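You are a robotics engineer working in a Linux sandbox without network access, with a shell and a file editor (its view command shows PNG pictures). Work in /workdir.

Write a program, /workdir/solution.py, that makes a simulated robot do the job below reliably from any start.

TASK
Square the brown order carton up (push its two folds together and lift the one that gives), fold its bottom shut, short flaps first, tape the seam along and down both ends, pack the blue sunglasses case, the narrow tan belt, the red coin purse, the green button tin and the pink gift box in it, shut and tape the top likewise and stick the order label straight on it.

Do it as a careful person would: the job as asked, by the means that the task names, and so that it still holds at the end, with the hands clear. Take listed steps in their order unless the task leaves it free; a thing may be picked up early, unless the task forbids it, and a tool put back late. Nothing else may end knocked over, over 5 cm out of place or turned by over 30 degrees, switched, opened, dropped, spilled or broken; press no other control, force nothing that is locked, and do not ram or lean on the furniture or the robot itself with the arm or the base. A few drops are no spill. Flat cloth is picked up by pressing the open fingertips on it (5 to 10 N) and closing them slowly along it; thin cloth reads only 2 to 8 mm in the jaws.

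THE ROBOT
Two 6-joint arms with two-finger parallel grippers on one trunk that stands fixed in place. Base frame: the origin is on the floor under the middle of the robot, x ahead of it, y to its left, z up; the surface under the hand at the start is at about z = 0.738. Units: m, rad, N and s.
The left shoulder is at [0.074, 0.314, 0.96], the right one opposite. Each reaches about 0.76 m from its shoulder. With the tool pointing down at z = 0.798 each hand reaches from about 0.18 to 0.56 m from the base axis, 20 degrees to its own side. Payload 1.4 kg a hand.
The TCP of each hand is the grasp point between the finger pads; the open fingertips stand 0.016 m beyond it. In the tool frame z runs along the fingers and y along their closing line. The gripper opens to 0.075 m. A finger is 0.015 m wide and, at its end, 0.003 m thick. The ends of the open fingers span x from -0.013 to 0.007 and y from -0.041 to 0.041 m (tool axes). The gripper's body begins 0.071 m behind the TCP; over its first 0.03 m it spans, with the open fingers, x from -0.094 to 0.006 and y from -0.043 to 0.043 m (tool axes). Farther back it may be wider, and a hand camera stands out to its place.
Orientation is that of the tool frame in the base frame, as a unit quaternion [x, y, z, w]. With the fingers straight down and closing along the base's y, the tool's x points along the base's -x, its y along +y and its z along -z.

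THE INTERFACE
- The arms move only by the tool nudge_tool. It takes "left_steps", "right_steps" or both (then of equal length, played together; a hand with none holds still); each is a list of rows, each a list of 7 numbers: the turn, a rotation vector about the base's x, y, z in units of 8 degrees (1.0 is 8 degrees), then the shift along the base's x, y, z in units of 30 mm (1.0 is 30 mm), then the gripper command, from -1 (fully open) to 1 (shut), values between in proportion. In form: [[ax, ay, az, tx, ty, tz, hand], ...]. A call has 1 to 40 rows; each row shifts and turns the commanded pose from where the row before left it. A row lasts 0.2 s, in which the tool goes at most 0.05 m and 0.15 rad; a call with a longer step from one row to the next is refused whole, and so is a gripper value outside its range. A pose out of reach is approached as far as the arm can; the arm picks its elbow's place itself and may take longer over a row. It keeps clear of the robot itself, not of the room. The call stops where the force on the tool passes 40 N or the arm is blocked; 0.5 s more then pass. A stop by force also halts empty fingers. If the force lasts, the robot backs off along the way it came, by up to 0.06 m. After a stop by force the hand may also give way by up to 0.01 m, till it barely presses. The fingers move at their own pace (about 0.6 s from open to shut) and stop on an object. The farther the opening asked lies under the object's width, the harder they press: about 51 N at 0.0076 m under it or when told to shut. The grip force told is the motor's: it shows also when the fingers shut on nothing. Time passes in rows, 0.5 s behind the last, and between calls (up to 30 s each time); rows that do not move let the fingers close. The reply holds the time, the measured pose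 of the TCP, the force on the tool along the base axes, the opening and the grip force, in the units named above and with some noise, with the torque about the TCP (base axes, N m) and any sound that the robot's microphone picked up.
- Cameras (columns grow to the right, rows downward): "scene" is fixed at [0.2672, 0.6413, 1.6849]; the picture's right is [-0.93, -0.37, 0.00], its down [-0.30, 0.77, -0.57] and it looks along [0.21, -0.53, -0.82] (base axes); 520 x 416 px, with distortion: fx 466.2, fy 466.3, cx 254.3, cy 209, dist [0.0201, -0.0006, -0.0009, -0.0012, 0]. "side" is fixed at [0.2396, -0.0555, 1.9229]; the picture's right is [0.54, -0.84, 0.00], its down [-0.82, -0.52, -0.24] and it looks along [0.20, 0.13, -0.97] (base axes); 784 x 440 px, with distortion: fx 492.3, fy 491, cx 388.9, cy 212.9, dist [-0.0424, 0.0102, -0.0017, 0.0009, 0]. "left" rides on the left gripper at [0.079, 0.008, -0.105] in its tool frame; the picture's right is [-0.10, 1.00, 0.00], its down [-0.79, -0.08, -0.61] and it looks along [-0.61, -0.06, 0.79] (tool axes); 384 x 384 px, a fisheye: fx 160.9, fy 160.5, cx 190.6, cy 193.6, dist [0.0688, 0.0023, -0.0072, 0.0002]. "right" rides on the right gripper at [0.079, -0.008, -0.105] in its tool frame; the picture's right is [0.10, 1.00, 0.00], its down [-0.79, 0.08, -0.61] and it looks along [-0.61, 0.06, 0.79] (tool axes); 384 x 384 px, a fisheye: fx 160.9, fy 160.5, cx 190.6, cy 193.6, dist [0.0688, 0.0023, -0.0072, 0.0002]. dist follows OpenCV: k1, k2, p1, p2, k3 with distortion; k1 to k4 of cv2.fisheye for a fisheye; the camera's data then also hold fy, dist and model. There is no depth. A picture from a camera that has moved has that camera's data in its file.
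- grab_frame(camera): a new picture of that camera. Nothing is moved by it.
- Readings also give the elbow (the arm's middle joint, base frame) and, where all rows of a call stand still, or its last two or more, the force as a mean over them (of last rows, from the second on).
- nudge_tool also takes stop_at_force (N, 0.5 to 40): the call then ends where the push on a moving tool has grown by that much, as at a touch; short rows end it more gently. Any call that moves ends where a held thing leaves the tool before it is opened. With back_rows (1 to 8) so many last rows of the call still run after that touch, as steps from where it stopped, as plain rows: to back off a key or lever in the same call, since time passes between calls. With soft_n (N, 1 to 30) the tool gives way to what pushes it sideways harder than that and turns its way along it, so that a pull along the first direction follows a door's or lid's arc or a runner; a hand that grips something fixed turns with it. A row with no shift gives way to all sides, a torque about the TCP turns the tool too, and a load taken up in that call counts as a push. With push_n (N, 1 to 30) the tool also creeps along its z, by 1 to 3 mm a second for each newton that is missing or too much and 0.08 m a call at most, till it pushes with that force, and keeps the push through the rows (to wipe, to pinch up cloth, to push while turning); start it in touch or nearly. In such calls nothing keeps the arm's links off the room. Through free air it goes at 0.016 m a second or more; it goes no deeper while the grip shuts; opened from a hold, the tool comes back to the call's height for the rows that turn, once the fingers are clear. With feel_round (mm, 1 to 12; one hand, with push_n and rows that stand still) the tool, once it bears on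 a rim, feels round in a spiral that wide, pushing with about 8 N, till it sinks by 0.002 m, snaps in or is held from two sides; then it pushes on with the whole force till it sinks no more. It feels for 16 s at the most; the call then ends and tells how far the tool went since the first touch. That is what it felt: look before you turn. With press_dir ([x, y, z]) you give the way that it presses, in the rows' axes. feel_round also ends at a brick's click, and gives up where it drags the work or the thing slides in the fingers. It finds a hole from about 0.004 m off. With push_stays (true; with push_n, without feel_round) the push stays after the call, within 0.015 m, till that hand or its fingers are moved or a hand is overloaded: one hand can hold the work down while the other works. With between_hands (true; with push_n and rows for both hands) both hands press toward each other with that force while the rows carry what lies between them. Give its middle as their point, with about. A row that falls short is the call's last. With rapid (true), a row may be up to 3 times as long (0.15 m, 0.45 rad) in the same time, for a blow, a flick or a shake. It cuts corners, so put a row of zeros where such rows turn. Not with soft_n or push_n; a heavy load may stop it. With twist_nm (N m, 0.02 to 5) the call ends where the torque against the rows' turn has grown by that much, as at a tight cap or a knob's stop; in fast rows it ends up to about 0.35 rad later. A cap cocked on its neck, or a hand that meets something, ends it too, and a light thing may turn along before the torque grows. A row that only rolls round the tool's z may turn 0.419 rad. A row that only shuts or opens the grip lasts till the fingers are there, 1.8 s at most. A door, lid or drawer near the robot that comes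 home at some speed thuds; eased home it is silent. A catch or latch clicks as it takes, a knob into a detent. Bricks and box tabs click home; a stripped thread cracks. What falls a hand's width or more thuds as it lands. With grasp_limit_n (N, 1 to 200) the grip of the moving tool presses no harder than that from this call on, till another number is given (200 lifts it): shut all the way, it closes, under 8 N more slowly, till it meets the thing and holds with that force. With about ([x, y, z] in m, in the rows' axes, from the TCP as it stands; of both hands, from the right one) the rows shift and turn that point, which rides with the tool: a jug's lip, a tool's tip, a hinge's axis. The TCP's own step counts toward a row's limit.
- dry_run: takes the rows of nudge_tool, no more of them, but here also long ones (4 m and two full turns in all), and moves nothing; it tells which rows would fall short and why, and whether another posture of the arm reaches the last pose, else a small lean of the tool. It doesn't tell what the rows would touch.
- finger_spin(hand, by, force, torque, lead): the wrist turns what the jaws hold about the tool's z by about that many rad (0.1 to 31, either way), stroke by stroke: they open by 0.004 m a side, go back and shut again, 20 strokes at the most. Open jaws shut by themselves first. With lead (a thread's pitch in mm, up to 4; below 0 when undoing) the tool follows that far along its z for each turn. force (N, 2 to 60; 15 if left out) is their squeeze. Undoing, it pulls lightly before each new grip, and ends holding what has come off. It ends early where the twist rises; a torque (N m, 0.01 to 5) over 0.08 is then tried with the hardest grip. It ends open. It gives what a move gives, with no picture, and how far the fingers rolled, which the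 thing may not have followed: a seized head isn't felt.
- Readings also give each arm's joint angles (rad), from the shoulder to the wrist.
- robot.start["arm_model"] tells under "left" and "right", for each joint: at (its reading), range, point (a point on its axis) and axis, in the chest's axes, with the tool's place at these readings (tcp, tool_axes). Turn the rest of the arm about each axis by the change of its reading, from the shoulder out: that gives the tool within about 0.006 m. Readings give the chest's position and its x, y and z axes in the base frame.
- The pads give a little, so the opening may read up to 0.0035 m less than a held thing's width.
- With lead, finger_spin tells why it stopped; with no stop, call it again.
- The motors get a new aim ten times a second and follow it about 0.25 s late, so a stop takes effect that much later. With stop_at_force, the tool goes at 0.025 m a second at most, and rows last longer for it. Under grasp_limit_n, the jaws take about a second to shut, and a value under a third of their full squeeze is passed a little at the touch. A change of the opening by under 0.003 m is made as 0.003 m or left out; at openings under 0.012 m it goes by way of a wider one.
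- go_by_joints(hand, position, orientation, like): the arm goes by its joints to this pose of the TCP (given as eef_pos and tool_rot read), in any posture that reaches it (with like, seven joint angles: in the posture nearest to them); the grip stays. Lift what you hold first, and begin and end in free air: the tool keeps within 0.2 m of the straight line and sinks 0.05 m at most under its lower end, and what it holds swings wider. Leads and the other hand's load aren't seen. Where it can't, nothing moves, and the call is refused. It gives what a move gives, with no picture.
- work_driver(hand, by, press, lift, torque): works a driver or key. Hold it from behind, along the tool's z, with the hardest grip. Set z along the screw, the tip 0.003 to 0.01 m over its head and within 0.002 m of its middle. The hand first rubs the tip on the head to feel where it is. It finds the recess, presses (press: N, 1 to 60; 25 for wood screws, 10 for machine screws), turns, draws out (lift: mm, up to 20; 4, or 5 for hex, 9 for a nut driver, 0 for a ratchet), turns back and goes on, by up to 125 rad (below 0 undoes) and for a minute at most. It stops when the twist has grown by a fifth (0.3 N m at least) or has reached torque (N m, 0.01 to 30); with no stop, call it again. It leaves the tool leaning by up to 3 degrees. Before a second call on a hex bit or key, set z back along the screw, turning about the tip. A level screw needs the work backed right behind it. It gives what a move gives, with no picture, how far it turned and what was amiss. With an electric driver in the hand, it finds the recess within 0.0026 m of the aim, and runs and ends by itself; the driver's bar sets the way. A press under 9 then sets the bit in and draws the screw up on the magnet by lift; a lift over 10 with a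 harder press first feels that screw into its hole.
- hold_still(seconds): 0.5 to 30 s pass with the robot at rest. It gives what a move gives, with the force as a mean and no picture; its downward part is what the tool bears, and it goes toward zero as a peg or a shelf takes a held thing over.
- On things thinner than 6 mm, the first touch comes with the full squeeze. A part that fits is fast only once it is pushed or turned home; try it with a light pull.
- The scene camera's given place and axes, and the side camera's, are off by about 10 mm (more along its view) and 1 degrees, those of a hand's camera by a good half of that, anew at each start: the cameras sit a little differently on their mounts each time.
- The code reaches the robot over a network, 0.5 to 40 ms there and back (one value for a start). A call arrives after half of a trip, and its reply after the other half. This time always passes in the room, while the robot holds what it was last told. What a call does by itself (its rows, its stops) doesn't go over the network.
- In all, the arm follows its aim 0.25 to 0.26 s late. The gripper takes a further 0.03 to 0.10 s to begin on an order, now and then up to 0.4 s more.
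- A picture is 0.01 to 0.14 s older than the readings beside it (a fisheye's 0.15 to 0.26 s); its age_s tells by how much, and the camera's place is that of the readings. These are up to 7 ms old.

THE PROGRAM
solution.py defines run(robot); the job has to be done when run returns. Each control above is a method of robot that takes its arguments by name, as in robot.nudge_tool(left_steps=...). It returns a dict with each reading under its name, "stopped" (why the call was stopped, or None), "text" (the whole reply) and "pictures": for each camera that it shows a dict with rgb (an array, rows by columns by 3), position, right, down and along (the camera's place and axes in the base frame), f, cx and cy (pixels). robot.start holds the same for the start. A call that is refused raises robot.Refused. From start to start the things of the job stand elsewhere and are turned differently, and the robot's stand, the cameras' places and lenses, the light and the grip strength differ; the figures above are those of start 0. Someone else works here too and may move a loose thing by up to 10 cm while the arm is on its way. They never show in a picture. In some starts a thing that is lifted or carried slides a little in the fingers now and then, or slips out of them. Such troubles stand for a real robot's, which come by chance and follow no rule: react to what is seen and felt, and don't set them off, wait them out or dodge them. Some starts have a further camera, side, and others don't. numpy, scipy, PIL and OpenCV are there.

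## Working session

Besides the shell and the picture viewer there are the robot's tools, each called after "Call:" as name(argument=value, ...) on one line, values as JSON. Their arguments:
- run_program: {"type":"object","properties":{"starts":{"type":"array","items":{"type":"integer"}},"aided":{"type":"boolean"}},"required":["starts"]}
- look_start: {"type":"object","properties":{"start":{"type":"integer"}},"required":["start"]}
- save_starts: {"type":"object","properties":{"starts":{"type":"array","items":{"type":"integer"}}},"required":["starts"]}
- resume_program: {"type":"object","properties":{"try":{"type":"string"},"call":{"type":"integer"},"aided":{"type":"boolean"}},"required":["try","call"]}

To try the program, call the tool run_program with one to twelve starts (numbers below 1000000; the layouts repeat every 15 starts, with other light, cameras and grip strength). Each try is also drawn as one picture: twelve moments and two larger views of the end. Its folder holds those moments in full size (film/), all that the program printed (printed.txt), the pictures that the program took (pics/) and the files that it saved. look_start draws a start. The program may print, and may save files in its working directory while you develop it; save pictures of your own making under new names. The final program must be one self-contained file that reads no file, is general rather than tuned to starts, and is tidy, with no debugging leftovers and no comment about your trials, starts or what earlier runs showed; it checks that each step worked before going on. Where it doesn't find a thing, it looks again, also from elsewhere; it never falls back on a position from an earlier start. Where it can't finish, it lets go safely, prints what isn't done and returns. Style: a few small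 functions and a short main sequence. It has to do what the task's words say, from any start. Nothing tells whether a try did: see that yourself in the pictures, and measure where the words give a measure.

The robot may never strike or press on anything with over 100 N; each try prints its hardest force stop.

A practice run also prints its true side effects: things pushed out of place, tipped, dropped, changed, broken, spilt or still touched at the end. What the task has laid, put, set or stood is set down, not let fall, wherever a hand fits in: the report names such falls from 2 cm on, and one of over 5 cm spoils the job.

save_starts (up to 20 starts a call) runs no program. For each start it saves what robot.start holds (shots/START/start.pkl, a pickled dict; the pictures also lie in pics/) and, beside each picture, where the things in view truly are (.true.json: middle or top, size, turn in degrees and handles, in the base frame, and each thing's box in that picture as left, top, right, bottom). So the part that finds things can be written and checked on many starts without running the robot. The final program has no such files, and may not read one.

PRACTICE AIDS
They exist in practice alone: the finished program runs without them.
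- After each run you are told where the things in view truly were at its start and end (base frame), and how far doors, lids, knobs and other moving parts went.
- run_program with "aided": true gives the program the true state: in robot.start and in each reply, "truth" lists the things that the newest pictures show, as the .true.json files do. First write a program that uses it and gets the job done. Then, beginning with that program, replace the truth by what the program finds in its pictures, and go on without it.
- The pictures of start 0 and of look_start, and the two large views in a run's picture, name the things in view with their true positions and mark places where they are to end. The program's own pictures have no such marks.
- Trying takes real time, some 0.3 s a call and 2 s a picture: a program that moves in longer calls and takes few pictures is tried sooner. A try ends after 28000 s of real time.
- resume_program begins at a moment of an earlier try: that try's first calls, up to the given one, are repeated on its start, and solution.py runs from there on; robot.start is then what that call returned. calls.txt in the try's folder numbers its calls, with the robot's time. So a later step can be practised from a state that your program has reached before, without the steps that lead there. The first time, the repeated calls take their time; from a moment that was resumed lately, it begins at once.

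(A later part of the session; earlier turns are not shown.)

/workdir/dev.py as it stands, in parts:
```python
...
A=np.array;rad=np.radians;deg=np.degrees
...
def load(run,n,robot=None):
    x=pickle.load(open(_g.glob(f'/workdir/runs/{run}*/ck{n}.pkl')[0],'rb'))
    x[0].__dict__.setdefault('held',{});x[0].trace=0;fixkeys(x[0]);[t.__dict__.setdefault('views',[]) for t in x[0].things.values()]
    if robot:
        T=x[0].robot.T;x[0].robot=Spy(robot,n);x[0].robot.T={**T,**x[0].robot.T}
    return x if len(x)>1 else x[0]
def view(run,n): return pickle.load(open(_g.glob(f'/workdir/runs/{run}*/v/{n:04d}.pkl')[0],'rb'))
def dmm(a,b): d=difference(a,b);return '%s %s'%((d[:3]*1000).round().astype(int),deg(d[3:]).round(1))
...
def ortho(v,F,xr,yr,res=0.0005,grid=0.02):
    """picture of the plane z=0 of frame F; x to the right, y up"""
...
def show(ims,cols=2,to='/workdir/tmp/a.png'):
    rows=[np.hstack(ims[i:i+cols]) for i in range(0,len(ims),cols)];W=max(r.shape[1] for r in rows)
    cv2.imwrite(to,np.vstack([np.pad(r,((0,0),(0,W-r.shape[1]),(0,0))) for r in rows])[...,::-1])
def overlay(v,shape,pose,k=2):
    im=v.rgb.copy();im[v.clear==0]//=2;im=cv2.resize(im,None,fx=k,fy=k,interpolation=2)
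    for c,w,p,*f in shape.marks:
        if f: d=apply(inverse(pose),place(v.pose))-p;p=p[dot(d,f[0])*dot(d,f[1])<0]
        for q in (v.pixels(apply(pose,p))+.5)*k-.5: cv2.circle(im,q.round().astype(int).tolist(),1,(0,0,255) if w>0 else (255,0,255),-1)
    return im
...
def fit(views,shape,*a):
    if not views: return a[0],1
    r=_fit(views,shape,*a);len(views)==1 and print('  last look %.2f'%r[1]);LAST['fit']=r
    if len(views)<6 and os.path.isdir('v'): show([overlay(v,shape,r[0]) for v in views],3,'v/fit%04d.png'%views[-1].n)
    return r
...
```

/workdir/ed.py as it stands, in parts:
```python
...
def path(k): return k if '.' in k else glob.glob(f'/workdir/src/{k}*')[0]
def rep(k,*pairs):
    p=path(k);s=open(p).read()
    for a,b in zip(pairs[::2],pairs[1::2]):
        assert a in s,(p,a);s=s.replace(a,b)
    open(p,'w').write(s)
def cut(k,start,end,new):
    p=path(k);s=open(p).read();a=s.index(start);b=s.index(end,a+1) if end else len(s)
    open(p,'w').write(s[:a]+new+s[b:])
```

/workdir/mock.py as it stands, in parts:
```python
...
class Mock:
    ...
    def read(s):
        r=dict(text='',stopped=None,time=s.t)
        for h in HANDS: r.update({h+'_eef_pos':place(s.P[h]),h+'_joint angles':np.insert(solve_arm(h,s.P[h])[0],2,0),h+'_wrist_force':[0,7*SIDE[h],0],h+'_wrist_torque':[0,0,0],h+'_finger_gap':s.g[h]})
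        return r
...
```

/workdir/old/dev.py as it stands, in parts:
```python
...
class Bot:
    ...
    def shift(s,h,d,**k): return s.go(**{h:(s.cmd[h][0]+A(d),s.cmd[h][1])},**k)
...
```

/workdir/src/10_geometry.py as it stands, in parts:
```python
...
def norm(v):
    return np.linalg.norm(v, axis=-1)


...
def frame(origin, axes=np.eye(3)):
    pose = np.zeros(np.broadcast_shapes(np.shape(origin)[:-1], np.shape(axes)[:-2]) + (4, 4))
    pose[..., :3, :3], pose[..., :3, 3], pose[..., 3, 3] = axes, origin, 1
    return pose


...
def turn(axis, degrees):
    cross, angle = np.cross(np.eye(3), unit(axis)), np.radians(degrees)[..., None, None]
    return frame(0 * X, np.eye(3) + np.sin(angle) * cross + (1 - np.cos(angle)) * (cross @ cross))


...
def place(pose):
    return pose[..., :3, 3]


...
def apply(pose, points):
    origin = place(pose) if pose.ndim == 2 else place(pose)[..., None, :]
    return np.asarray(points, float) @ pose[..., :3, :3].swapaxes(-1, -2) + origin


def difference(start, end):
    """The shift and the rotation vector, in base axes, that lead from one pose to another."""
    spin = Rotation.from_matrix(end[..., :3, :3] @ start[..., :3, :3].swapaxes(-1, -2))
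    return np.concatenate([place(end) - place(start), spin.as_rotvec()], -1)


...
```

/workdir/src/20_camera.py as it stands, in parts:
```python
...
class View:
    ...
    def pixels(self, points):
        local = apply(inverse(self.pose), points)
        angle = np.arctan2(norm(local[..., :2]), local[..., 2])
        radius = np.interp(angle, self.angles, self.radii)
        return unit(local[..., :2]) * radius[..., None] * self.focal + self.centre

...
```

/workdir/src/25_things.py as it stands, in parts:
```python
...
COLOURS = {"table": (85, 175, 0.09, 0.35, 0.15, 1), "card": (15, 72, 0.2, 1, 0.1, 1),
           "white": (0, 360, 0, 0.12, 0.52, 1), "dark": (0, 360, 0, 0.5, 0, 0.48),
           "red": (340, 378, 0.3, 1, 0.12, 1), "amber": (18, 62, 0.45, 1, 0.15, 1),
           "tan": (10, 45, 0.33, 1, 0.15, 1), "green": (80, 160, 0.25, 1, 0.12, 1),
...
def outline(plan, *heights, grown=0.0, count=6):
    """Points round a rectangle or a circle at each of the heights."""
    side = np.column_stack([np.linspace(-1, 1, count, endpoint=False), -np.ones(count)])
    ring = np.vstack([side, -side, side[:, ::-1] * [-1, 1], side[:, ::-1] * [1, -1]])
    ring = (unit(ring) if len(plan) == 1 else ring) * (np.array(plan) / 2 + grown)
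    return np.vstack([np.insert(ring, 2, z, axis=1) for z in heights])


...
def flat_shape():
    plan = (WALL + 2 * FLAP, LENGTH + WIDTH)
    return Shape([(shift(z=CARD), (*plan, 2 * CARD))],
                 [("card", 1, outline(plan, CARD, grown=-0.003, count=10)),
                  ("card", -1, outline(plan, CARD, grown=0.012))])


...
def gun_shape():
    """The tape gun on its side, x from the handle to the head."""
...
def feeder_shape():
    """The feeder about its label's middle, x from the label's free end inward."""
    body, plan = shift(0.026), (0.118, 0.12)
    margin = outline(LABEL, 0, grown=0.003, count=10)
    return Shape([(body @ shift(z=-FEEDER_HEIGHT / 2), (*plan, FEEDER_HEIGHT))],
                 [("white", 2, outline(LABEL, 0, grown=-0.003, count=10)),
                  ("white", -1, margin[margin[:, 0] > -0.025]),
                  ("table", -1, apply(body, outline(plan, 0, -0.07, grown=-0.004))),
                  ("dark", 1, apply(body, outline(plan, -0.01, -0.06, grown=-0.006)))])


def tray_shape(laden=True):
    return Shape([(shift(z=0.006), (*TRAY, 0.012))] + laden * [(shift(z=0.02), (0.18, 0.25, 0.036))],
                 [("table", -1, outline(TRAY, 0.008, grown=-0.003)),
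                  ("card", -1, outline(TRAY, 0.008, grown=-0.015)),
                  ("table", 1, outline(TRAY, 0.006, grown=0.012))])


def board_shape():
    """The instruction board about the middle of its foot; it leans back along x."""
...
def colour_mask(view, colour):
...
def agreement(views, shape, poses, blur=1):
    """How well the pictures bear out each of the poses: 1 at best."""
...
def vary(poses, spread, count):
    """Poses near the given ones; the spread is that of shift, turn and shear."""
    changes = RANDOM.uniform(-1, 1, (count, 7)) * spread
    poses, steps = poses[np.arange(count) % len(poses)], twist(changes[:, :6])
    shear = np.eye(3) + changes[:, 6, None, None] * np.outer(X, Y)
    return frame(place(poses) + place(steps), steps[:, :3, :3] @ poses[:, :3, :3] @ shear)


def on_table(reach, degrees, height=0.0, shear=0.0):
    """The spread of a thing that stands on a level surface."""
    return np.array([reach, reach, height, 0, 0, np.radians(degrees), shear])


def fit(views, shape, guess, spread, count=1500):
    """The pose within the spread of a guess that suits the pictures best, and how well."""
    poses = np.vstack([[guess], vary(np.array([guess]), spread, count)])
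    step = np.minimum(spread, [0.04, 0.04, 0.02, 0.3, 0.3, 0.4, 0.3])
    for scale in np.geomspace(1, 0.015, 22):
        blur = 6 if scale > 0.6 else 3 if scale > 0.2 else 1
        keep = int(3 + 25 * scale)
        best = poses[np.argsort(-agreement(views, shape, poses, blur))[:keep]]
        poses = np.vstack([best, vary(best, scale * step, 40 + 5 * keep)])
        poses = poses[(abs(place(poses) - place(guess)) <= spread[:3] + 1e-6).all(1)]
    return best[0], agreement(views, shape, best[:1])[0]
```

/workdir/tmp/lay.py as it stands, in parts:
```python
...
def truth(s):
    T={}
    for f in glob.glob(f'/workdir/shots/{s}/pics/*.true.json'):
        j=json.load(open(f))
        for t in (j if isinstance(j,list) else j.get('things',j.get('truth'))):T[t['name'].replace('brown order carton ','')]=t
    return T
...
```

```bash
cd /workdir && cat full.sh go.sh tr.sh dev.py seq.py; cat tmp/l.py; ls; cat ed.py mont.py
```

```text
#!/bin/bash
cat > /workdir/solution.py <<F
import sys; sys.path.insert(0,'/workdir')
from seq import *
def run(robot):
    rig=Rig(Spy(robot))
    with open('out.txt','w',1) as f, contextlib.redirect_stdout(f): ${1:-steps(rig)}
F
#!/bin/bash
# go.sh RUN CALL 'python statements'  -> writes a throw-away solution.py that resumes there
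cat > /workdir/solution.py <<F
import sys; sys.path.insert(0,'/workdir')
from seq import *
def run(robot):
    rig=load('$1',$2,robot)
    try: $3
    except Trouble as e: print('TROUBLE',e,[f.name for f in __import__('traceback').extract_tb(e.__traceback__)])
F
#!/bin/bash
for d in runs/$1_start*; do echo "== $d"; grep -E "TROUBLE|GAVE|ALL DONE|LABEL|  tape|!!|  # " $d/out.txt | grep -vE "\['heard: (rip|snap|, )*'\]" | sed "s/'insist', //g;s/'logged', //g;s/, '_play2', 'play'//" | cut -c1-${2:-170} | uniq -f3; done
"""dev helpers: loads src/*.py into this namespace, wraps the robot to log truth and to checkpoint."""
import glob as _g, pickle, os, time, sys, copy
for _f in sorted(_g.glob('/workdir/src/[0-9]*.py')): exec(compile(open(_f).read(),_f,'exec'))
np.set_printoptions(precision=3,suppress=True,linewidth=200)
A=np.array;rad=np.radians;deg=np.degrees
NAMES={'sunglasses case':'blue sunglasses case','belt':'narrow tan belt','coin purse':'red coin purse','button tin':'green button tin','gift box':'pink gift box','tape gun':'red tape gun','label':'order label','label feeder':'order label','tray':'cream picking tray'}
class Spy:
    """stands in for robot: counts calls, keeps truth, prints unusual reply lines"""
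    def __init__(s,robot,n=0):
        s.r=robot;s.start=robot.start;s.Refused=robot.Refused;s.n=n;s.T={};s.now={};s.took(robot.start,False)
    def took(s,r,show=True):
        if 'truth' in r:
            s.now={t['name'].replace('brown order carton ',''):t for t in r['truth']};s.T.update(s.now)
        extra=[l for l in r['text'].split('\n') if not l.startswith(('time','left_','right_','chest','stops so','taken')) and 'joints allow' not in l]
        if extra and show:print('  #',s.n,extra)
    def __getattr__(s,k):
        if k.startswith('__') or k=='r': raise AttributeError(k)
        def f(**kw):
            s.n+=1;r=getattr(s.r,k)(**kw);s.took(r);return r
        return f
    def __getstate__(s): return dict(n=s.n,T=s.T,now=s.now)
_look=Rig.look
def _look2(s,*hands):
    V=_look(s,*hands);os.makedirs('v',exist_ok=True)
    for i,v in enumerate(V):
        v.truth=dict(s.robot.now);v.n=s.robot.n-len(V)+1+i;v.things={k:Thing(t.shape,t.pose) for k,t in s.things.items()}
        pickle.dump(v,open('v/%04d.pkl'%v.n,'wb'));cv2.imwrite('v/%04d.png'%v.n,v.rgb[...,::-1])
    return V
Rig.look=_look2
def snap(rig,*cams):
    os.makedirs('v',exist_ok=True)
    for c in cams or ['scene']: cv2.imwrite('v/%04d.png'%(rig.robot.n+1),rig.robot.grab_frame(camera=c)['pictures'][c]['rgb'][...,::-1])
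def ang(rig): return ' '.join(''.join(w[0] for w in k.split())+'=%d'%t['now'] for k,t in sorted(rig.robot.now.items()) if 'now' in t and abs(t['now'])>1.9 and not(getattr(rig,'trace',0)==2 and abs(t['now']-90)<4) and k not in('back wall','right wall'))
def st(rig,tag,hands=HANDS):
    c=rig.robot.now.get('brown order carton',{})
    print(rig.robot.n,tag,*[f"{h[0].upper()}{rig.force(h).round().astype(int)}" for h in hands],'|',ang(rig),c.get('centre',''),c.get('yaw',''),c.get('tilt',''),gunst(rig),flush=True)
def gunst(rig):
    if RIGHT not in rig.held or not np.allclose(rig.held[RIGHT].grip,SECOND_GRIP) or not hasattr(rig,'gauge'): return ''
    G=rig.felt_pose(RIGHT)@inverse(SECOND_GRIP);top=rig.things['carton'].pose@shift(z=WALL/2+CARD/2);F=inverse(top)@G@ROLLER;t=rig.robot.now.get('red tape gun')
    mm=lambda v:(A(v)*1000).round().astype(int)
    return 'roller %s lam %.0f tilt %.0f'%(mm(place(F)),deg(np.arctan2(-F[0,0],-F[2,0])),deg(F[2,2]))+(' inhand %s %s'%tuple(mm(apply(inverse(G)@rig.gauge,[t['centre'],t['handles'][0]]))) if t else '')+' Ltip %s'%mm(place(inverse(top)@rig.felt_pose(LEFT)@FINGERTIP))
def save(rig,*more):
    pickle.dump((rig,*more),open('ck%d.pkl'%rig.robot.n,'wb'));print('CK',rig.robot.n,'t=%.0f'%rig.reading['time'])
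def fixkeys(r):
    RIG[0]=r;r.held={h:l for h,l in getattr(r,'held',{}).items() if isinstance(l,Load)};[t.__dict__.setdefault(k,v) for t in r.things.values() for k,v in(('home',None),('score',0))]
    if 'label feeder' not in r.things: r.things['label feeder']=r.things.pop('label')
def load(run,n,robot=None):
    x=pickle.load(open(_g.glob(f'/workdir/runs/{run}*/ck{n}.pkl')[0],'rb'))
    x[0].__dict__.setdefault('held',{});x[0].trace=0;fixkeys(x[0]);[t.__dict__.setdefault('views',[]) for t in x[0].things.values()]
    if robot:
        T=x[0].robot.T;x[0].robot=Spy(robot,n);x[0].robot.T={**T,**x[0].robot.T}
    return x if len(x)>1 else x[0]
def view(run,n): return pickle.load(open(_g.glob(f'/workdir/runs/{run}*/v/{n:04d}.pkl')[0],'rb'))
def dmm(a,b): d=difference(a,b);return '%s %s'%((d[:3]*1000).round().astype(int),deg(d[3:]).round(1))
_play=Arms.play
def _play2(s,paths,**o):
    for h,P in paths.items():
        q,m=solve_arm(h,A(P))
        if m.min()<0.02: print('!! reach',s.robot.n+1,h,m.argmin(),len(P),m.min().round(2),q[m.argmin()])
    r=None
    try: _play(s,paths,**o)
    except Trouble as e: r=e
    with open('log.pkl','ab') as f: pickle.dump(dict(n=s.robot.n,opening=dict(s.opening),sent=dict(s.sent),pose=dict(s.pose),felt={h:s.felt_pose(h) for h in HANDS},truth=s.robot.now,r={k:v for k,v in s.reading.items() if k not in('pictures','truth')}),f)
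    if getattr(s,'trace',0): st(s,sys._getframe(2).f_code.co_name)
    if r: raise r
Arms.play=_play2
def log(run):
    out=[]
    with open(_g.glob(f'/workdir/runs/{run}*/log.pkl')[0],'rb') as f:
        while True:
            try: out.append(pickle.load(f))
            except EOFError: return out
def ortho(v,F,xr,yr,res=0.0005,grid=0.02):
    """picture of the plane z=0 of frame F; x to the right, y up"""
    x,y=np.meshgrid(np.arange(*xr,res),np.arange(yr[1],yr[0],-res))
    p=v.pixels(apply(F,np.stack([x,y,0*x],-1))).astype(np.float32)
    im=cv2.remap(v.rgb,p[...,0],p[...,1],cv2.INTER_CUBIC)
    if grid:
        for gx in np.arange(-1,1,grid):
            for gy in np.arange(-1,1,grid):
                cv2.circle(im,(int(round((gx-xr[0])/res)),int(round((yr[1]-gy)/res))),1 if min(abs(gx),abs(gy))>1e-6 else 2,(0,0,255),-1)
    return im
def show(ims,cols=2,to='/workdir/tmp/a.png'):
    rows=[np.hstack(ims[i:i+cols]) for i in range(0,len(ims),cols)];W=max(r.shape[1] for r in rows)
    cv2.imwrite(to,np.vstack([np.pad(r,((0,0),(0,W-r.shape[1]),(0,0))) for r in rows])[...,::-1])
def overlay(v,shape,pose,k=2):
    im=v.rgb.copy();im[v.clear==0]//=2;im=cv2.resize(im,None,fx=k,fy=k,interpolation=2)
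    for c,w,p,*f in shape.marks:
        if f: d=apply(inverse(pose),place(v.pose))-p;p=p[dot(d,f[0])*dot(d,f[1])<0]
        for q in (v.pixels(apply(pose,p))+.5)*k-.5: cv2.circle(im,q.round().astype(int).tolist(),1,(0,0,255) if w>0 else (255,0,255),-1)
    return im
def true_pose(T,name,near):
    """truth in the frame convention of the program (the symmetric variant nearest to `near`)"""
    if name=='carton':
        c=T.get('brown order carton');w=T.get('back wall')
        if not(c and w): return None
        if w['now']>170: return frame(w['pivot'][:2]+[c['foot_top_z'][0]])@turn(Z,deg(np.arctan2(-w['axis'][1],-w['axis'][0])))@shift(0,.205,0)
        F=pointing((A(c['centre'])+w['centre'])/2,w['axis'],np.cross(w['axis'],A(w['pivot'])-w['centre']));V=A([F@turn(a,d) for a,d in((X,0),(X,180),(Y,180),(Z,180))])
    elif NAMES.get(name) in T:
        t=T[NAMES[name]];F=frame(t['centre'])@turn(Z,t['yaw'])
        if name in GOODS or name=='tray': F=F@shift(z=-t['size'][2]/2)
        V=F@turn(Z,np.arange(0,360,1 if name in('belt','button tin') else 90))
    else: return None
    return V[effort(near,V).argmin()]
_spot=spot;_fit=fit;LAST={}
def fit(views,shape,*a):
    if not views: return a[0],1
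    r=_fit(views,shape,*a);len(views)==1 and print('  last look %.2f'%r[1]);LAST['fit']=r
    if len(views)<6 and os.path.isdir('v'): show([overlay(v,shape,r[0]) for v in views],3,'v/fit%04d.png'%views[-1].n)
    return r
def spot(t,views,*a):
    if not views: return True
    rig=RIG[0];name=next((k for k,v in rig.things.items() if v is t),'carton');conf=sys._getframe(1).f_code.co_name=='confirm'
    before=t.pose;ok=_spot(t,views,*a);T={}
    if conf and t is rig.things['carton']: print('  (before %.2f)'%t.score,end='');return ok
    for v in views:T.update(v.truth)
    F=true_pose(T,name,t.pose);G=getattr(rig,'gauge',None)
    if G is None and F is not None and ok: rig.__dict__.setdefault('pairs',[]).append((place(F),place(t.pose)))
    if G is not None or not ok or name in('board','table') or not T:
        print('  see',rig.robot.n,name,'%.2f'%LAST['fit'][1],'' if ok else 'NO',place(t.pose)[:2],'%.0f'%heading(t.pose),'skew %.0f'%t.skew if abs(t.skew)>.1 else '','moved %.0f'%(1000*norm(place(before)-place(t.pose))),'err '+dmm(G@F,t.pose) if F is not None and G is not None else '',flush=True)
    if G is None and name=='tray' and hasattr(rig,'pairs'):
        a,b=map(A,zip(*rig.pairs));ca,cb=(a-a.mean(0))@[1,1j,0],(b-b.mean(0))@[1,1j,0]
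        rig.gauge=frame(b[0])@turn(Z,deg(np.angle((cb*ca.conj()).sum())))@frame(-a[0]);print('  gauge',dmm(np.eye(4),rig.gauge),((apply(rig.gauge,a)-b)[1:,:2]*1000).round().ravel())
    return ok
RIG=[None];_insist=insist
def insist(rig,step,*d):
    def logged(rig,*d):
        try: r=step(rig,*d)
        except Trouble as e:
            print('TROUBLE',rig.robot.n,e,[f.name for f in __import__('traceback').extract_tb(e.__traceback__)][1:]);st(rig,'  state');snap(rig)
            rig.troubles=getattr(rig,'troubles',0)+1
            if rig.troubles>=getattr(rig,'patience',5): raise Abort()
            raise
        st(rig,'DONE '+step.__name__);AFTER_STEP.get(step.__name__,len)(rig) if step.__name__ in AFTER_STEP else 0;save(rig);return r
    return _insist(rig,logged,*d)
class Abort(Exception): pass
AFTER_STEP={}
def steps(rig,first=0,last=99):
    RIG[0]=rig;rig.troubles=0
    try:
        for i,(name,*s) in list(enumerate(STEPS))[first:last]: print('STEP',i,name);insist(rig,*s)
        if last==99: let_go(rig);[rig.park(h) for h in HANDS];print('ALL DONE')
    except (Abort,Trouble) as e: print('GAVE UP',e)
def why(s,h,P):
    q,m=solve_arm(h,P);M,R=s.balls(h,P);o=[]
    for k,b in [*[(k,t.blocks()) for k,t in s.things.items()],('body',BODY)]:
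        d=distances(M,b)-R
        if k=='body': d[:7]=1
        if d.min()<.012:o.append('%s #%d %.0f'%(k,d.argmin(),1000*d.min()))
    return '%s room %.2f %s %s all %.0f'%(h,m,q.round(1) if m<.1 else '',o,1000*s.clearance(h,P,other=s.pose[OTHER[h]]))
_go=Rig.go
def _go2(s,h,goals):
    try: return _go(s,h,goals)
    except Trouble: print('  WHY goal',why(s,h,np.reshape(goals,(-1,4,4))[0]),'| from',why(s,h,s.pose[h]));raise
Rig.go=_go2
def wire(v,shape,pose,k=4,size=700):
    E=edge_points(shape.blocks,12);px=(v.pixels(apply(pose,E))+.5)*k-.5;im=cv2.resize(v.rgb,None,fx=k,fy=k,interpolation=2)
    for q in px: cv2.circle(im,q.round().astype(int).tolist(),1,(0,0,255),-1)
    c=(px.min(0)+px.max(0))/2;r=int(np.ptp(px,axis=0).max()+60)
    return cv2.resize(cv2.getRectSubPix(im,(r,r),tuple(c)),(size,size),interpolation=cv2.INTER_AREA)
from dev import *
import dev
def inspect(rig,far=True):
    if not isinstance(rig.robot,Spy): return
    C=rig.things['carton'].pose;ims=[]
    for h,t,o in((LEFT,(0,0,.05),(0,-.03,.2)),(LEFT,(.12,0,.02),(.17,-.13*(heading(C)>120),.13)),(RIGHT,(-.12,0,.02),(-.17,.04,.13))):
        rig.park(OTHER[h]) if len(ims)!=1 else 0
        rig.aim(h,apply(C,t),C[:3,:3]@o);v=rig.look(h)[0]
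        F=C@(shift(z=.053) if not t[0] else shift(np.sign(t[0])*.123,0,0)@turn(Z,90*np.sign(t[0]))@turn(X,90))
        ims.append(ortho(v,F,(-.14,.14) if not t[0] else (-.07,.07),(-.09,.09),.0005))
    show(ims,3,'tape.png')
def goods(rig):
    if not isinstance(rig.robot,Spy): return
    F=inverse(true_pose(rig.robot.T,'carton',rig.things['carton'].pose)@FLOOR)
    print('   ',*['%s%s t%s'%(n[-4:],(apply(F,t['centre'])*1000).round().astype(int),t.get('tilt')) for n in SLOTS for t in [rig.robot.T[NAMES[n]]] if norm(apply(F,t['centre']))<.2])
def lb(rig,tag):
    t=rig.robot.T['order label'];C=true_pose(rig.robot.T,'carton',rig.things['carton'].pose)@TOP
    print(tag,(apply(inverse(C),t['centre'])*1000).round(),'yaw %.0f'%((t['yaw']-heading(C))%180-90),'tilt',t['tilt'],t['foot_top_z'])
AFTER_STEP.update(pack=lambda r:r.robot.T and goods(r),stick_label=lambda r:r.robot.T and lb(r,'LABEL'))
"""l.py RUN a b : per move: fingertip (carton frame) commanded, error, force; flap angles; true carton"""
from dev import *
import glob
run,a,b=sys.argv[1],int(sys.argv[2]),int(sys.argv[3])
cks=sorted(int(os.path.basename(f)[2:-4]) for f in glob.glob(f'runs/{run}/ck*.pkl'));rig=load(run,max(c for c in cks if c<=max(a,cks[0])))
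vs=sorted(int(os.path.basename(f)[:-4]) for f in glob.glob(f'runs/{run}/v/*.pkl'))
T={};mm=lambda v:str((A(v)*1000).round().astype(int).tolist()).replace(',','')
for e in log(run):
    T.update(e['truth'])
    if not a<=e['n']<=b: continue
    nx=[v for v in vs if v>e["n"]];C=view(run,nx[0] if nx else vs[-1]).things['carton'].pose;Ct=true_pose(T,'carton',C);Ct=rig.gauge@Ct;o=[]
    for h in HANDS:
        P=FINGERTIP
        if len(sys.argv)>4 and h==RIGHT: P=inverse(SECOND_GRIP)@ROLLER
        o.append('%s%s F%s'%(h[0].upper(),mm(place(inverse(C@TOP)@e['felt'][h]@P)),mm(A(e['r'][h+'_wrist_force'])@C[:3,:3]/1000)))
    print(e['n'],*o,' '.join(''.join(w[0] for w in k.split())+'=%d'%t['now'] for k,t in sorted(e['truth'].items()) if 'now' in t and abs(t['now'])>2.9 and abs(t['now']-90)>1 and k not in('back wall','right wall')),'| C',mm(place(inverse(C)@Ct)),mm(deg(difference(C,Ct)[3:])/1000))
__pycache__
dev.py
ed.py
exp.py
full.sh
go.sh
mock.py
mont.py
old
pics
py
runs
seq.py
shots
solution.py
src
start0
tmp
tr.sh
"""tiny editing helpers"""
import glob
def path(k): return k if '.' in k else glob.glob(f'/workdir/src/{k}*')[0]
def rep(k,*pairs):
    p=path(k);s=open(p).read()
    for a,b in zip(pairs[::2],pairs[1::2]):
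        assert a in s,(p,a);s=s.replace(a,b)
    open(p,'w').write(s)
def cut(k,start,end,new):
    p=path(k);s=open(p).read();a=s.index(start);b=s.index(end,a+1) if end else len(s)
    open(p,'w').write(s[:a]+new+s[b:])
#!/usr/bin/env python3
"""mont.py [-c cols] [-h height] file[:x0,y0,x1,y1] ... -> tmp/a.png"""
import sys,cv2,numpy as np,os
a=sys.argv[1:];cols=2;H=600
while a[0] in('-c','-h'):
    if a[0]=='-c':cols=int(a[1])
    else:H=int(a[1])
    a=a[2:]
ims=[]
for f in a:
    box=None
    if ':' in f: f,box=f.split(':');box=list(map(int,box.split(',')))
    im=cv2.imread(f)
    if box: im=im[box[1]:box[3],box[0]:box[2]]
    s=H/im.shape[0]
    im=cv2.resize(im,(int(im.shape[1]*s),H),interpolation=cv2.INTER_CUBIC if s>1 else cv2.INTER_AREA)
    cv2.putText(im,os.path.basename(f)[:-4],(3,14),0,0.5,(0,255,255),1)
    ims.append(im)
rows=[np.hstack(ims[i:i+cols]) for i in range(0,len(ims),cols)]
W=max(r.shape[1] for r in rows)
cv2.imwrite('/workdir/tmp/a.png',np.vstack([np.pad(r,((0,0),(0,W-r.shape[1]),(0,0))) for r in rows]))
```

```bash
cd /workdir && ls runs/082_start20/v | tail -30; ls runs/082_start20; ./py - <<'E'
import json,glob
for s in range(15,30):
    f=glob.glob(f'shots/{s}/**/*.true.json',recursive=True)
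    names={}
    for x in f:
        d=json.load(open(x))
        d=d if isinstance(d,list) else d.get('things',d)
        for t in d: names[t['name']]=t
    print(s,[k for k in names if 'carton' not in k and k not in('blue sunglasses case','narrow tan belt','red coin purse','green button tin','pink gift box','red tape gun','cream picking tray')])
    for k,t in names.items():
        if 'label' in k or 'note' in k or 'slip' in k: print('    ',{a:t[a] for a in t if a not in('box',)})
E
```

```text
fit0423.png
fit0426.png
fit0442.png
fit0448.png
fit0460.png
fit0467.png
fit0479.png
fit0485.png
fit0496.png
fit0513.png
fit0519.png
fit0530.png
fit0536.png
fit0539.png
fit0552.png
fit0555.png
fit0597.png
fit0600.png
fit0613.png
fit0619.png
fit0630.png
fit0641.png
fit0653.png
fit0659.png
fit0665.png
fit0672.png
fit0675.png
fit0685.png
fit0691.png
fit0697.png
calls.txt
ck104.pkl
ck141.pkl
ck170.pkl
ck248.pkl
ck270.pkl
ck287.pkl
ck293.pkl
ck318.pkl
ck32.pkl
ck343.pkl
ck353.pkl
ck369.pkl
ck385.pkl
ck401.pkl
ck417.pkl
ck433.pkl
ck442.pkl
ck479.pkl
ck513.pkl
ck591.pkl
ck613.pkl
ck641.pkl
ck647.pkl
ck678.pkl
ck79.pkl
film
film.png
log.pkl
out.txt
pics
printed.txt
solution.py
v
15 ['order label']
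     {'name': 'order label', 'centre': [0.49, -0.502, 0.805], 'size': [0.076, 0.114, 0.0], 'yaw': -101.0, 'tilt': 0, 'foot_top_z': [0.805, 0.806]}
16 ['order label']
     {'name': 'order label', 'centre': [0.454, -0.646, 0.825], 'size': [0.076, 0.114, 0.0], 'yaw': -74.0, 'tilt': 0, 'foot_top_z': [0.824, 0.825]}
17 ['order label']
     {'name': 'order label', 'centre': [0.429, -0.47, 0.811], 'size': [0.076, 0.114, 0.0], 'yaw': -97.0, 'tilt': 0, 'foot_top_z': [0.81, 0.812]}
18 ['order label', 'label feeder']
     {'name': 'order label', 'centre': [0.363, -0.558, 0.817], 'size': [0.076, 0.114, 0.0], 'yaw': -117.0, 'tilt': 0, 'foot_top_z': [0.816, 0.818]}
     {'name': 'label feeder', 'centre': [0.386, -0.569, 0.779], 'size': [0.12, 0.118, 0.075], 'yaw': -117.0, 'tilt': 0, 'foot_top_z': [0.742, 0.817]}
19 ['order label']
     {'name': 'order label', 'centre': [0.549, -0.458, 0.811], 'size': [0.076, 0.114, 0.0], 'yaw': -74.0, 'tilt': 0, 'foot_top_z': [0.81, 0.812]}
20 ['order label']
     {'name': 'order label', 'centre': [0.483, -0.529, 0.824], 'size': [0.076, 0.114, 0.0], 'yaw': -102.0, 'tilt': 0, 'foot_top_z': [0.823, 0.824]}
21 ['order label']
     {'name': 'order label', 'centre': [0.55, -0.355, 0.815], 'size': [0.076, 0.114, 0.0], 'yaw': -52.0, 'tilt': 0, 'foot_top_z': [0.815, 0.816]}
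22 ['order label']
     {'name': 'order label', 'centre': [0.553, -0.482, 0.824], 'size': [0.076, 0.114, 0.0], 'yaw': -120.0, 'tilt': 0, 'foot_top_z': [0.823, 0.825]}
23 ['order label']
     {'name': 'order label', 'centre': [0.481, -0.439, 0.821], 'size': [0.076, 0.114, 0.0], 'yaw': -114.0, 'tilt': 0, 'foot_top_z': [0.821, 0.822]}
24 ['order label']
     {'name': 'order label', 'centre': [0.37, -0.442, 0.816], 'size': [0.076, 0.114, 0.0], 'yaw': -81.0, 'tilt': 0, 'foot_top_z': [0.816, 0.817]}
25 ['order label']
     {'name': 'order label', 'centre': [0.477, -0.394, 0.822], 'size': [0.076, 0.114, 0.0], 'yaw': -98.0, 'tilt': 0, 'foot_top_z': [0.821, 0.823]}
26 ['order label']
     {'name': 'order label', 'centre': [0.613, -0.443, 0.808], 'size': [0.076, 0.114, 0.0], 'yaw': -55.0, 'tilt': 0, 'foot_top_z': [0.808, 0.809]}
27 ['order label', 'label feeder']
     {'name': 'order label', 'centre': [0.39, -0.424, 0.812], 'size': [0.076, 0.114, 0.0], 'yaw': -95.0, 'tilt': 0, 'foot_top_z': [0.811, 0.812]}
     {'name': 'label feeder', 'centre': [0.416, -0.426, 0.774], 'size': [0.12, 0.118, 0.075], 'yaw': -95.0, 'tilt': 0, 'foot_top_z': [0.737, 0.812]}
28 ['order label']
     {'name': 'order label', 'centre': [0.55, -0.449, 0.822], 'size': [0.076, 0.114, 0.0], 'yaw': -92.0, 'tilt': 0, 'foot_top_z': [0.822, 0.823]}
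29 ['order label', 'label feeder']
     {'name': 'order label', 'centre': [0.471, -0.57, 0.817], 'size': [0.076, 0.114, 0.0], 'yaw': -86.0, 'tilt': 0, 'foot_top_z': [0.817, 0.818]}
     {'name': 'label feeder', 'centre': [0.496, -0.568, 0.78], 'size': [0.12, 0.118, 0.075], 'yaw': -86.0, 'tilt': 0, 'foot_top_z': [0.742, 0.817]}
```

```bash
cd /workdir && ./py - <<'E'
from dev import *
ims=[]
for run,ns in (('082_start20',(650,653)),('082_start19',None),('082_start23',None)):
    out=open(f'runs/{run}/out.txt').read()
    import re
    k=[int(x) for x in re.findall(r'see (\d+) label feeder',out)]
    print(run,k,[l for l in out.split('\n') if 'feeder' in l])
    n=[x for x in k if x>100][0] if any(x>100 for x in k) else None
    if n is None: continue
    rig=load(run,32)
    for m in (n-3,n):
        v=view(run,m);t=v.truth['order label'];F=rig.gauge@frame(t['centre'])@turn(Z,t['yaw']+90)
        print(t)
        ims.append(ortho(v,F,(-.12,.14),(-.12,.12),.0005))
show(ims,2)
E
```

```text
082_start20 [653, 659, 665, 672, 675] ['  see 653 label feeder 0.49 NO [ 0.48  -0.564] -93  moved 0 err [ 11 -29   0] [0.  0.  9.3]', '  see 659 label feeder 0.48 NO [ 0.48  -0.564] -93  moved 0 err [ 11 -29   0] [0.  0.  9.3]', '  see 665 label feeder 0.48 NO [ 0.48  -0.564] -93  moved 0 err [ 11 -29   0] [0.  0.  9.3]', "TROUBLE 665 the label feeder is not to be seen ['peel_label', 'find']", 'Trying again: the label feeder is not to be seen.', '  see 672 label feeder 0.50  [ 0.476 -0.61 ] -86  moved 46 err [  7 -74   0] [ 0.   0.  17.1]', '  see 675 label feeder 0.53  [ 0.48 -0.61] -83  moved 4 err [ 11 -75   0] [ 0.  0. 20.]']
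{'name': 'order label', 'centre': [0.483, -0.529, 0.824], 'size': [0.076, 0.114, 0.0], 'yaw': -102.0, 'tilt': 0, 'foot_top_z': [0.823, 0.824]}
{'name': 'order label', 'centre': [0.483, -0.529, 0.824], 'size': [0.076, 0.114, 0.0], 'yaw': -102.0, 'tilt': 0, 'foot_top_z': [0.823, 0.824]}
082_start19 [626, 629] ['  see 626 label feeder 0.67  [ 0.551 -0.458] 16  moved 3 err [3 2 0] [ 0.   0.  -0.2]', '  see 629 label feeder 0.68  [ 0.551 -0.458] 15  moved 1 err [3 3 0] [ 0.   0.  -0.5]']
{'name': 'order label', 'centre': [0.549, -0.458, 0.811], 'size': [0.076, 0.114, 0.0], 'yaw': -74.0, 'tilt': 0, 'foot_top_z': [0.81, 0.812]}
{'name': 'order label', 'centre': [0.549, -0.458, 0.811], 'size': [0.076, 0.114, 0.0], 'yaw': -74.0, 'tilt': 0, 'foot_top_z': [0.81, 0.812]}
082_start23 [] []
```

View /workdir/tmp/a.png

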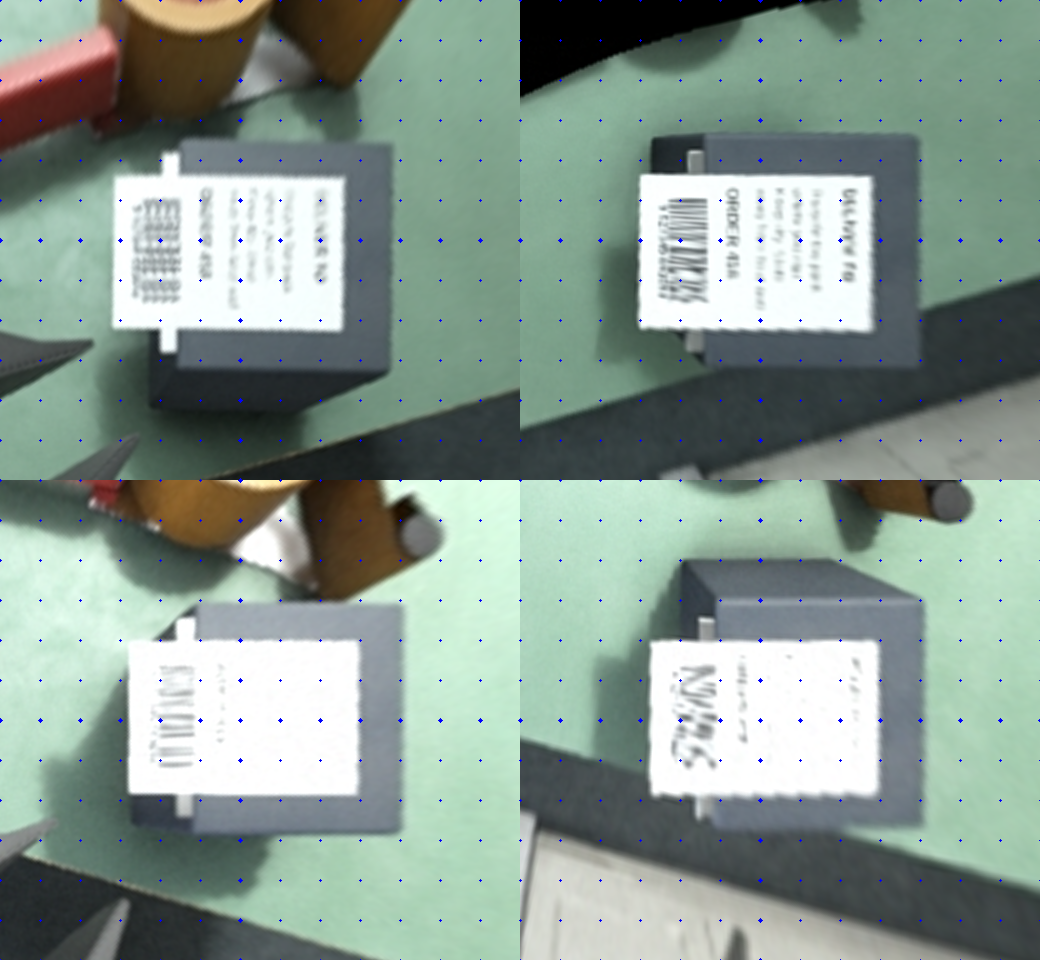

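```bash
cd /workdir && ./py - <<'E'
from dev import *
ims=[]
run='082_start20';rig=load(run,32);V=[view(run,m) for m in (650,653)]
for v in V:
    t=v.truth['order label'];F=rig.gauge@frame(t['centre'])@turn(Z,t['yaw']+90)
    print(v.green, v.rgb[tuple(v.pixels(apply(F,[0.05,0,0])).astype(int)[::-1])])
    ims.append(overlay(v,feeder_shape(),F,1))
    for c in('white','dark','table'): ims.append(np.dstack([colour_mask(v,c)*255]*3).astype(np.uint8))
S=feeder_shape()
print(agreement(V,S,F[None]),[agreement(V,Shape(0,[m,S.marks[0]]),F[None]) for m in S.marks],[agreement(V,S,F[None],b) for b in(3,6)])
G=V[0].things['label feeder'].pose;print(dmm(F,G),[agreement(V,S,G[None],b) for b in(1,3,6)])
show(ims,4)
E
```

```text
[133. 167. 145.] [176 185 188]
[133. 167. 145.] [248 255 255]
[0.464] [array([0.809]), array([0.609]), array([0.661]), array([0.696])] [array([0.458]), array([0.394])]
[ 11 -29   0] [  0.    0.  -80.7] [array([0.429]), array([0.384]), array([0.344])]
```

View /workdir/tmp/a.png

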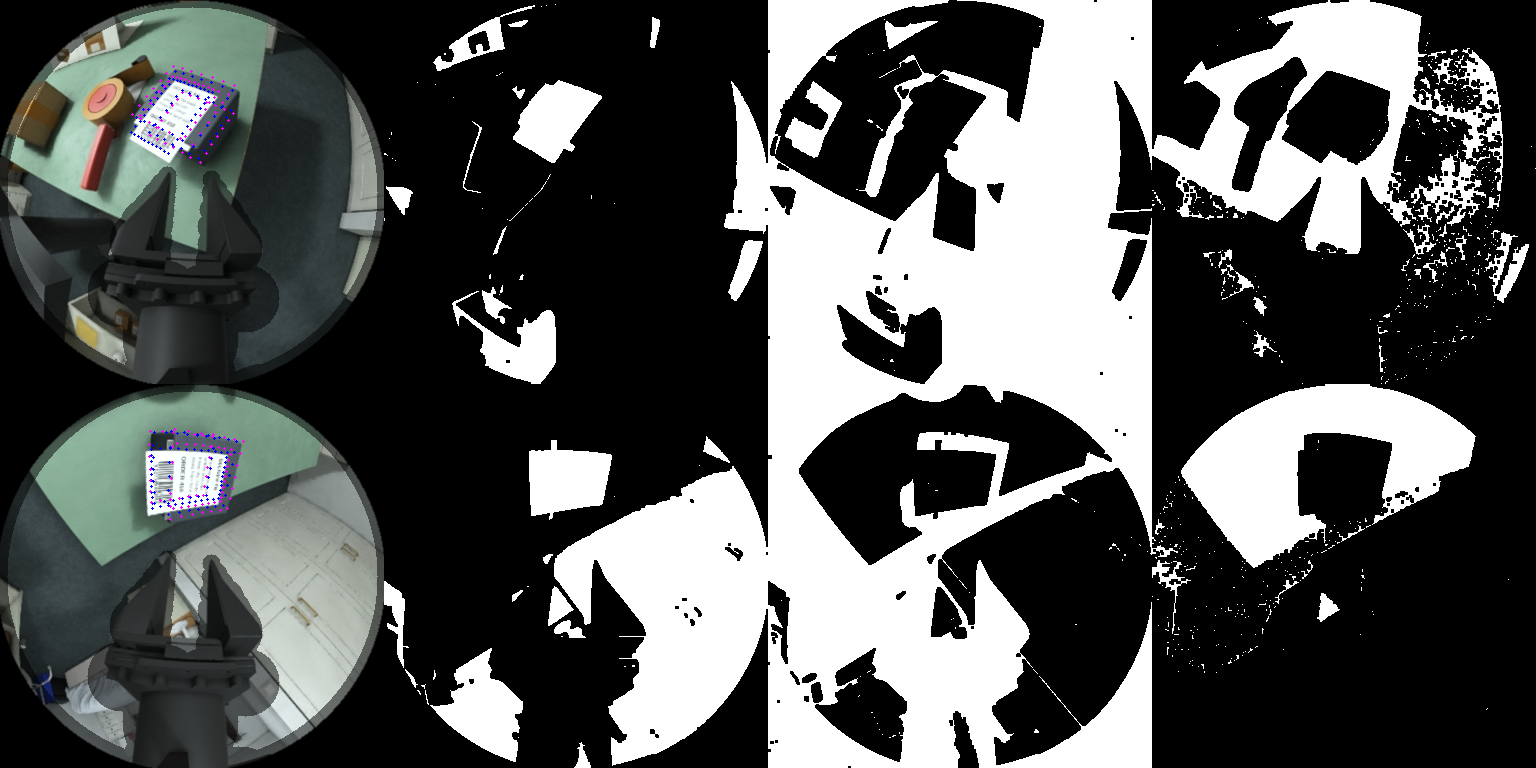

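```bash
cd /workdir && ls -d runs/*/ck32.pkl | sed 's/runs.//;s/.ck32.pkl//' | tr '\n' ' '; ./py - <<'E'
from dev import *
import glob
for f in sorted(glob.glob('runs/082*/ck32.pkl')):
    run=f.split('/')[1];rig=load(run,32);V=rig.things['carton'].views;T={}
    for v in V:T.update(v.truth)
    t=T['order label'];F=rig.gauge@frame(t['centre'])@turn(Z,t['yaw']+90)
    F,s=_fit(V,feeder_shape(),F,on_table(.02,5),200) if 0 else dev._fit(V,feeder_shape(),F,on_table(.02,5),200) if 0 else __import__('dev')._fit(V,feeder_shape(),F,on_table(.02,5),200)
    o=[]
    for v in V:
        p=v.pixels(apply(F,[[.07,0,0],[.03,.049,0],[.03,-.049,0],[.03,.06,-.04]])).round().astype(int)
        if (p<0).any() or (p>383).any() or not v.clear[p[:,1],p[:,0]].all() or norm(place(v.pose-F))>.5: continue
        b=np.dstack([np.interp(v.rgb[...,c],[0,v.green[c],255],[0,TABLE_GREEN[c],1]) for c in range(3)]).astype(np.float32)
        o.append(cv2.cvtColor(b,cv2.COLOR_RGB2HSV)[p[:,1],p[:,0]])
    o=A(o);print(run,'true score %.2f got %.2f'%(s,rig.things['label feeder'].score),dmm(F,rig.things['label feeder'].pose),len(o),np.percentile(o[:,:3].reshape(-1,3),[15,85],axis=0).T.round(2).tolist(),np.median(o[:,3],0))
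E
```

```text
015_start4 055_start26 055_start30 055_start31 055_start32 056_start17 056_start21 056_start28 057_start17 057_start21 057_start28 082_start15 082_start16 082_start19 082_start20 082_start21 082_start22 082_start23 082_start24 082_start25 082_start26 082_start32 082_start33 082_start15 true score 0.54 got 0.54 [0 0 0] [ 0.  0. -0.] 3 [[174.0, 208.89], [0.09, 0.13], [0.42, 0.47]] [192.364   0.057   0.586]
082_start16 true score 0.48 got 0.49 [ 1  0 -1] [0.  0.  2.3] 3 [[126.06, 197.38], [0.06, 0.09], [0.42, 0.72]] [201.86    0.124   0.322]
082_start19 true score 0.58 got 0.58 [0 0 0] [ 0.  0. -0.] 5 [[112.39, 183.1], [0.06, 0.15], [0.41, 0.61]] [184.323   0.134   0.297]
082_start20 true score 0.56 got 0.46 [ 16 -26   0] [  0.   0. -79.] 4 [[131.54, 207.29], [0.04, 0.15], [0.39, 0.58]] [203.432   0.149   0.395]
082_start21 true score 0.55 got 0.55 [0 0 0] [ 0.   0.  -0.1] 4 [[121.72, 206.03], [0.05, 0.12], [0.41, 0.61]] [187.147   0.108   0.277]
082_start22 true score 0.54 got 0.54 [0 0 0] [ 0.   0.  -0.1] 5 [[100.15, 194.99], [0.06, 0.15], [0.41, 0.56]] [136.746   0.046   0.511]
082_start23 true score 0.44 got 0.41 [ 16 -46   0] [  0.    0.  -51.8] 4 [[108.1, 185.01], [0.05, 0.16], [0.52, 0.78]] [179.871   0.081   0.992]
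082_start24 true score 0.57 got 0.57 [0 0 0] [0.  0.  0.2] 2 [[157.41, 208.2], [0.07, 0.12], [0.38, 0.46]] [199.468   0.124   0.394]
082_start25 true score 0.52 got 0.52 [0 0 0] [0.  0.  0.2] 4 [[107.71, 209.43], [0.09, 0.27], [0.2, 0.4]] [154.881   0.071   0.519]
082_start26 true score 0.48 got 0.48 [0 0 0] [ 0.   0.  -0.4] 4 [[110.03, 162.01], [0.1, 0.15], [0.41, 0.59]] [136.804   0.086   0.302]
082_start32 true score 0.55 got 0.55 [0 0 0] [0.  0.  0.1] 2 [[193.47, 204.19], [0.11, 0.15], [0.36, 0.44]] [228.917   0.078   0.514]
082_start33 true score 0.51 got 0.51 [0 0 0] [0.  0.  0.3] 2 [[197.72, 214.95], [0.07, 0.11], [0.44, 0.49]] [210.895   0.085   0.456]
```

```bash
cd /workdir && ./py - <<'E'
from ed import *
rep('25','''"white": (0, 360, 0, 0.12, 0.52, 1), "dark": (0, 360, 0, 0.5, 0, 0.48),
''','''"white": (0, 360, 0, 0.12, 0.52, 1), "paper": (0, 360, 0, 0.1, 0.74, 1),
           "grey": (0, 360, 0, 0.17, 0.15, 0.72),
''','''[("white", 2, outline(LABEL, 0, grown=-0.003, count=10)),
                  ("white", -1, margin[margin[:, 0] > -0.025]),
                  ("table", -1, apply(body, outline(plan, 0, -0.07, grown=-0.004))),
                  ("dark", 1, apply(body, outline(plan, -0.01, -0.06, grown=-0.006)))])''','''[("paper", 2, outline(LABEL, 0, grown=-0.003, count=10)),
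                  ("paper", -1, outline(LABEL, 0, grown=0.003, count=10)),
                  ("grey", 1, rim[rim[:, 0] > -0.025]), ("table", -1, rim)])''','''    margin = outline(LABEL, 0, grown=0.003, count=10)
''','''    rim = apply(body, outline(plan, 0, grown=-0.007, count=10))
''')
cut('25','def fit(',None,'''def fit(views, shape, guess, spread, count=1500):
    """The pose within the spread of a guess that suits the pictures best, and how well.

    Many rivals are refined side by side, and the poorer ones drop out one after the other.
    """
    poses = np.vstack([[guess], vary(guess[None], spread, count)])[:, None]
    step = np.minimum(spread, [0.03, 0.03, 0.02, 0.3, 0.3, 0.3, 0.3])
    for scale in np.geomspace(1, 0.02, 20):
        blur = 6 if scale > 0.6 else 3 if scale > 0.25 else 1
        scores = agreement(views, shape, np.vstack(poses), blur).reshape(poses.shape[:2])
        scores -= (abs(place(poses - guess)) > spread[:3] + 1e-6).any(-1)
        rivals = np.argsort(-scores.max(0))[:int(1 + scale * count ** 0.5)]
        best = poses[scores.argmax(0)[rivals], rivals]
        poses = np.vstack([best, vary(best, scale * step, len(best) * (7 + 50 // len(best)))])
        poses = poses.reshape(-1, *best.shape)
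    return best[0], scores.max()


''')
E
cat > tmp/f.py <<'E'
from dev import *
import dev,glob
fit0=dev._fit
for f in sorted(glob.glob('runs/082*/ck32.pkl')+glob.glob('runs/05[56]*/ck32.pkl')):
    run=f.split('/')[1];rig=load(run,32);V=rig.things['carton'].views or [view(run,int(os.path.basename(x)[:-4])) for x in sorted(glob.glob(f'runs/{run}/v/*.pkl'))[:16]];T={}
    if not hasattr(V[0],'green'):
        for v in V:v.green=rig.greens[v.hand]
    for v in V:T.update(v.truth)
    top=place(rig.things['carton'].pose)[2];o=[];t0=time.time()
    for name,S,g,sp in [("carton", flat_shape(), shift(0.45, 0.05, 0.74), on_table(0.25, 60, 0.03)),("board", board_shape(), shift(0.75, 0, top), on_table(0.25, 45)),("tape gun", gun_shape(), shift(0.5, -0.35, top + GUN_HEIGHT), on_table(0.25, 60)),("tray", tray_shape(), shift(0.5, 0.5, top), on_table(0.25, 90))][:int(sys.argv[1])]+2*[("label feeder", feeder_shape(), shift(0.5, -0.45, top + FEEDER_HEIGHT), on_table(0.25, 60))]:
        P,s=fit0(V,S,g,sp,4000);ref=rig.things[name].pose
        if name=='label feeder': t=T['order label'];ref=getattr(rig,'gauge',np.eye(4))@frame(t['centre'])@turn(Z,t['yaw']+90)
        d=difference(ref,P);o.append('%s %.2f(%.2f) %.0f %.0f°'%(name[:5],s,rig.things[name].score,1000*norm(d[:3]),deg(d[5])))
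    print(run[4:],*o,'%.1fs'%(time.time()-t0),flush=True)
E
./py tmp/f.py 4
```

```text
Traceback (most recent call last):
  File "/workdir/tmp/f.py", line 5, in <module>
    run=f.split('/')[1];rig=load(run,32);V=rig.things['carton'].views or [view(run,int(os.path.basename(x)[:-4])) for x in sorted(glob.glob(f'runs/{run}/v/*.pkl'))[:16]];T={}
                                           ^^^^^^^^^^
AttributeError: 'tuple' object has no attribute 'things'
```

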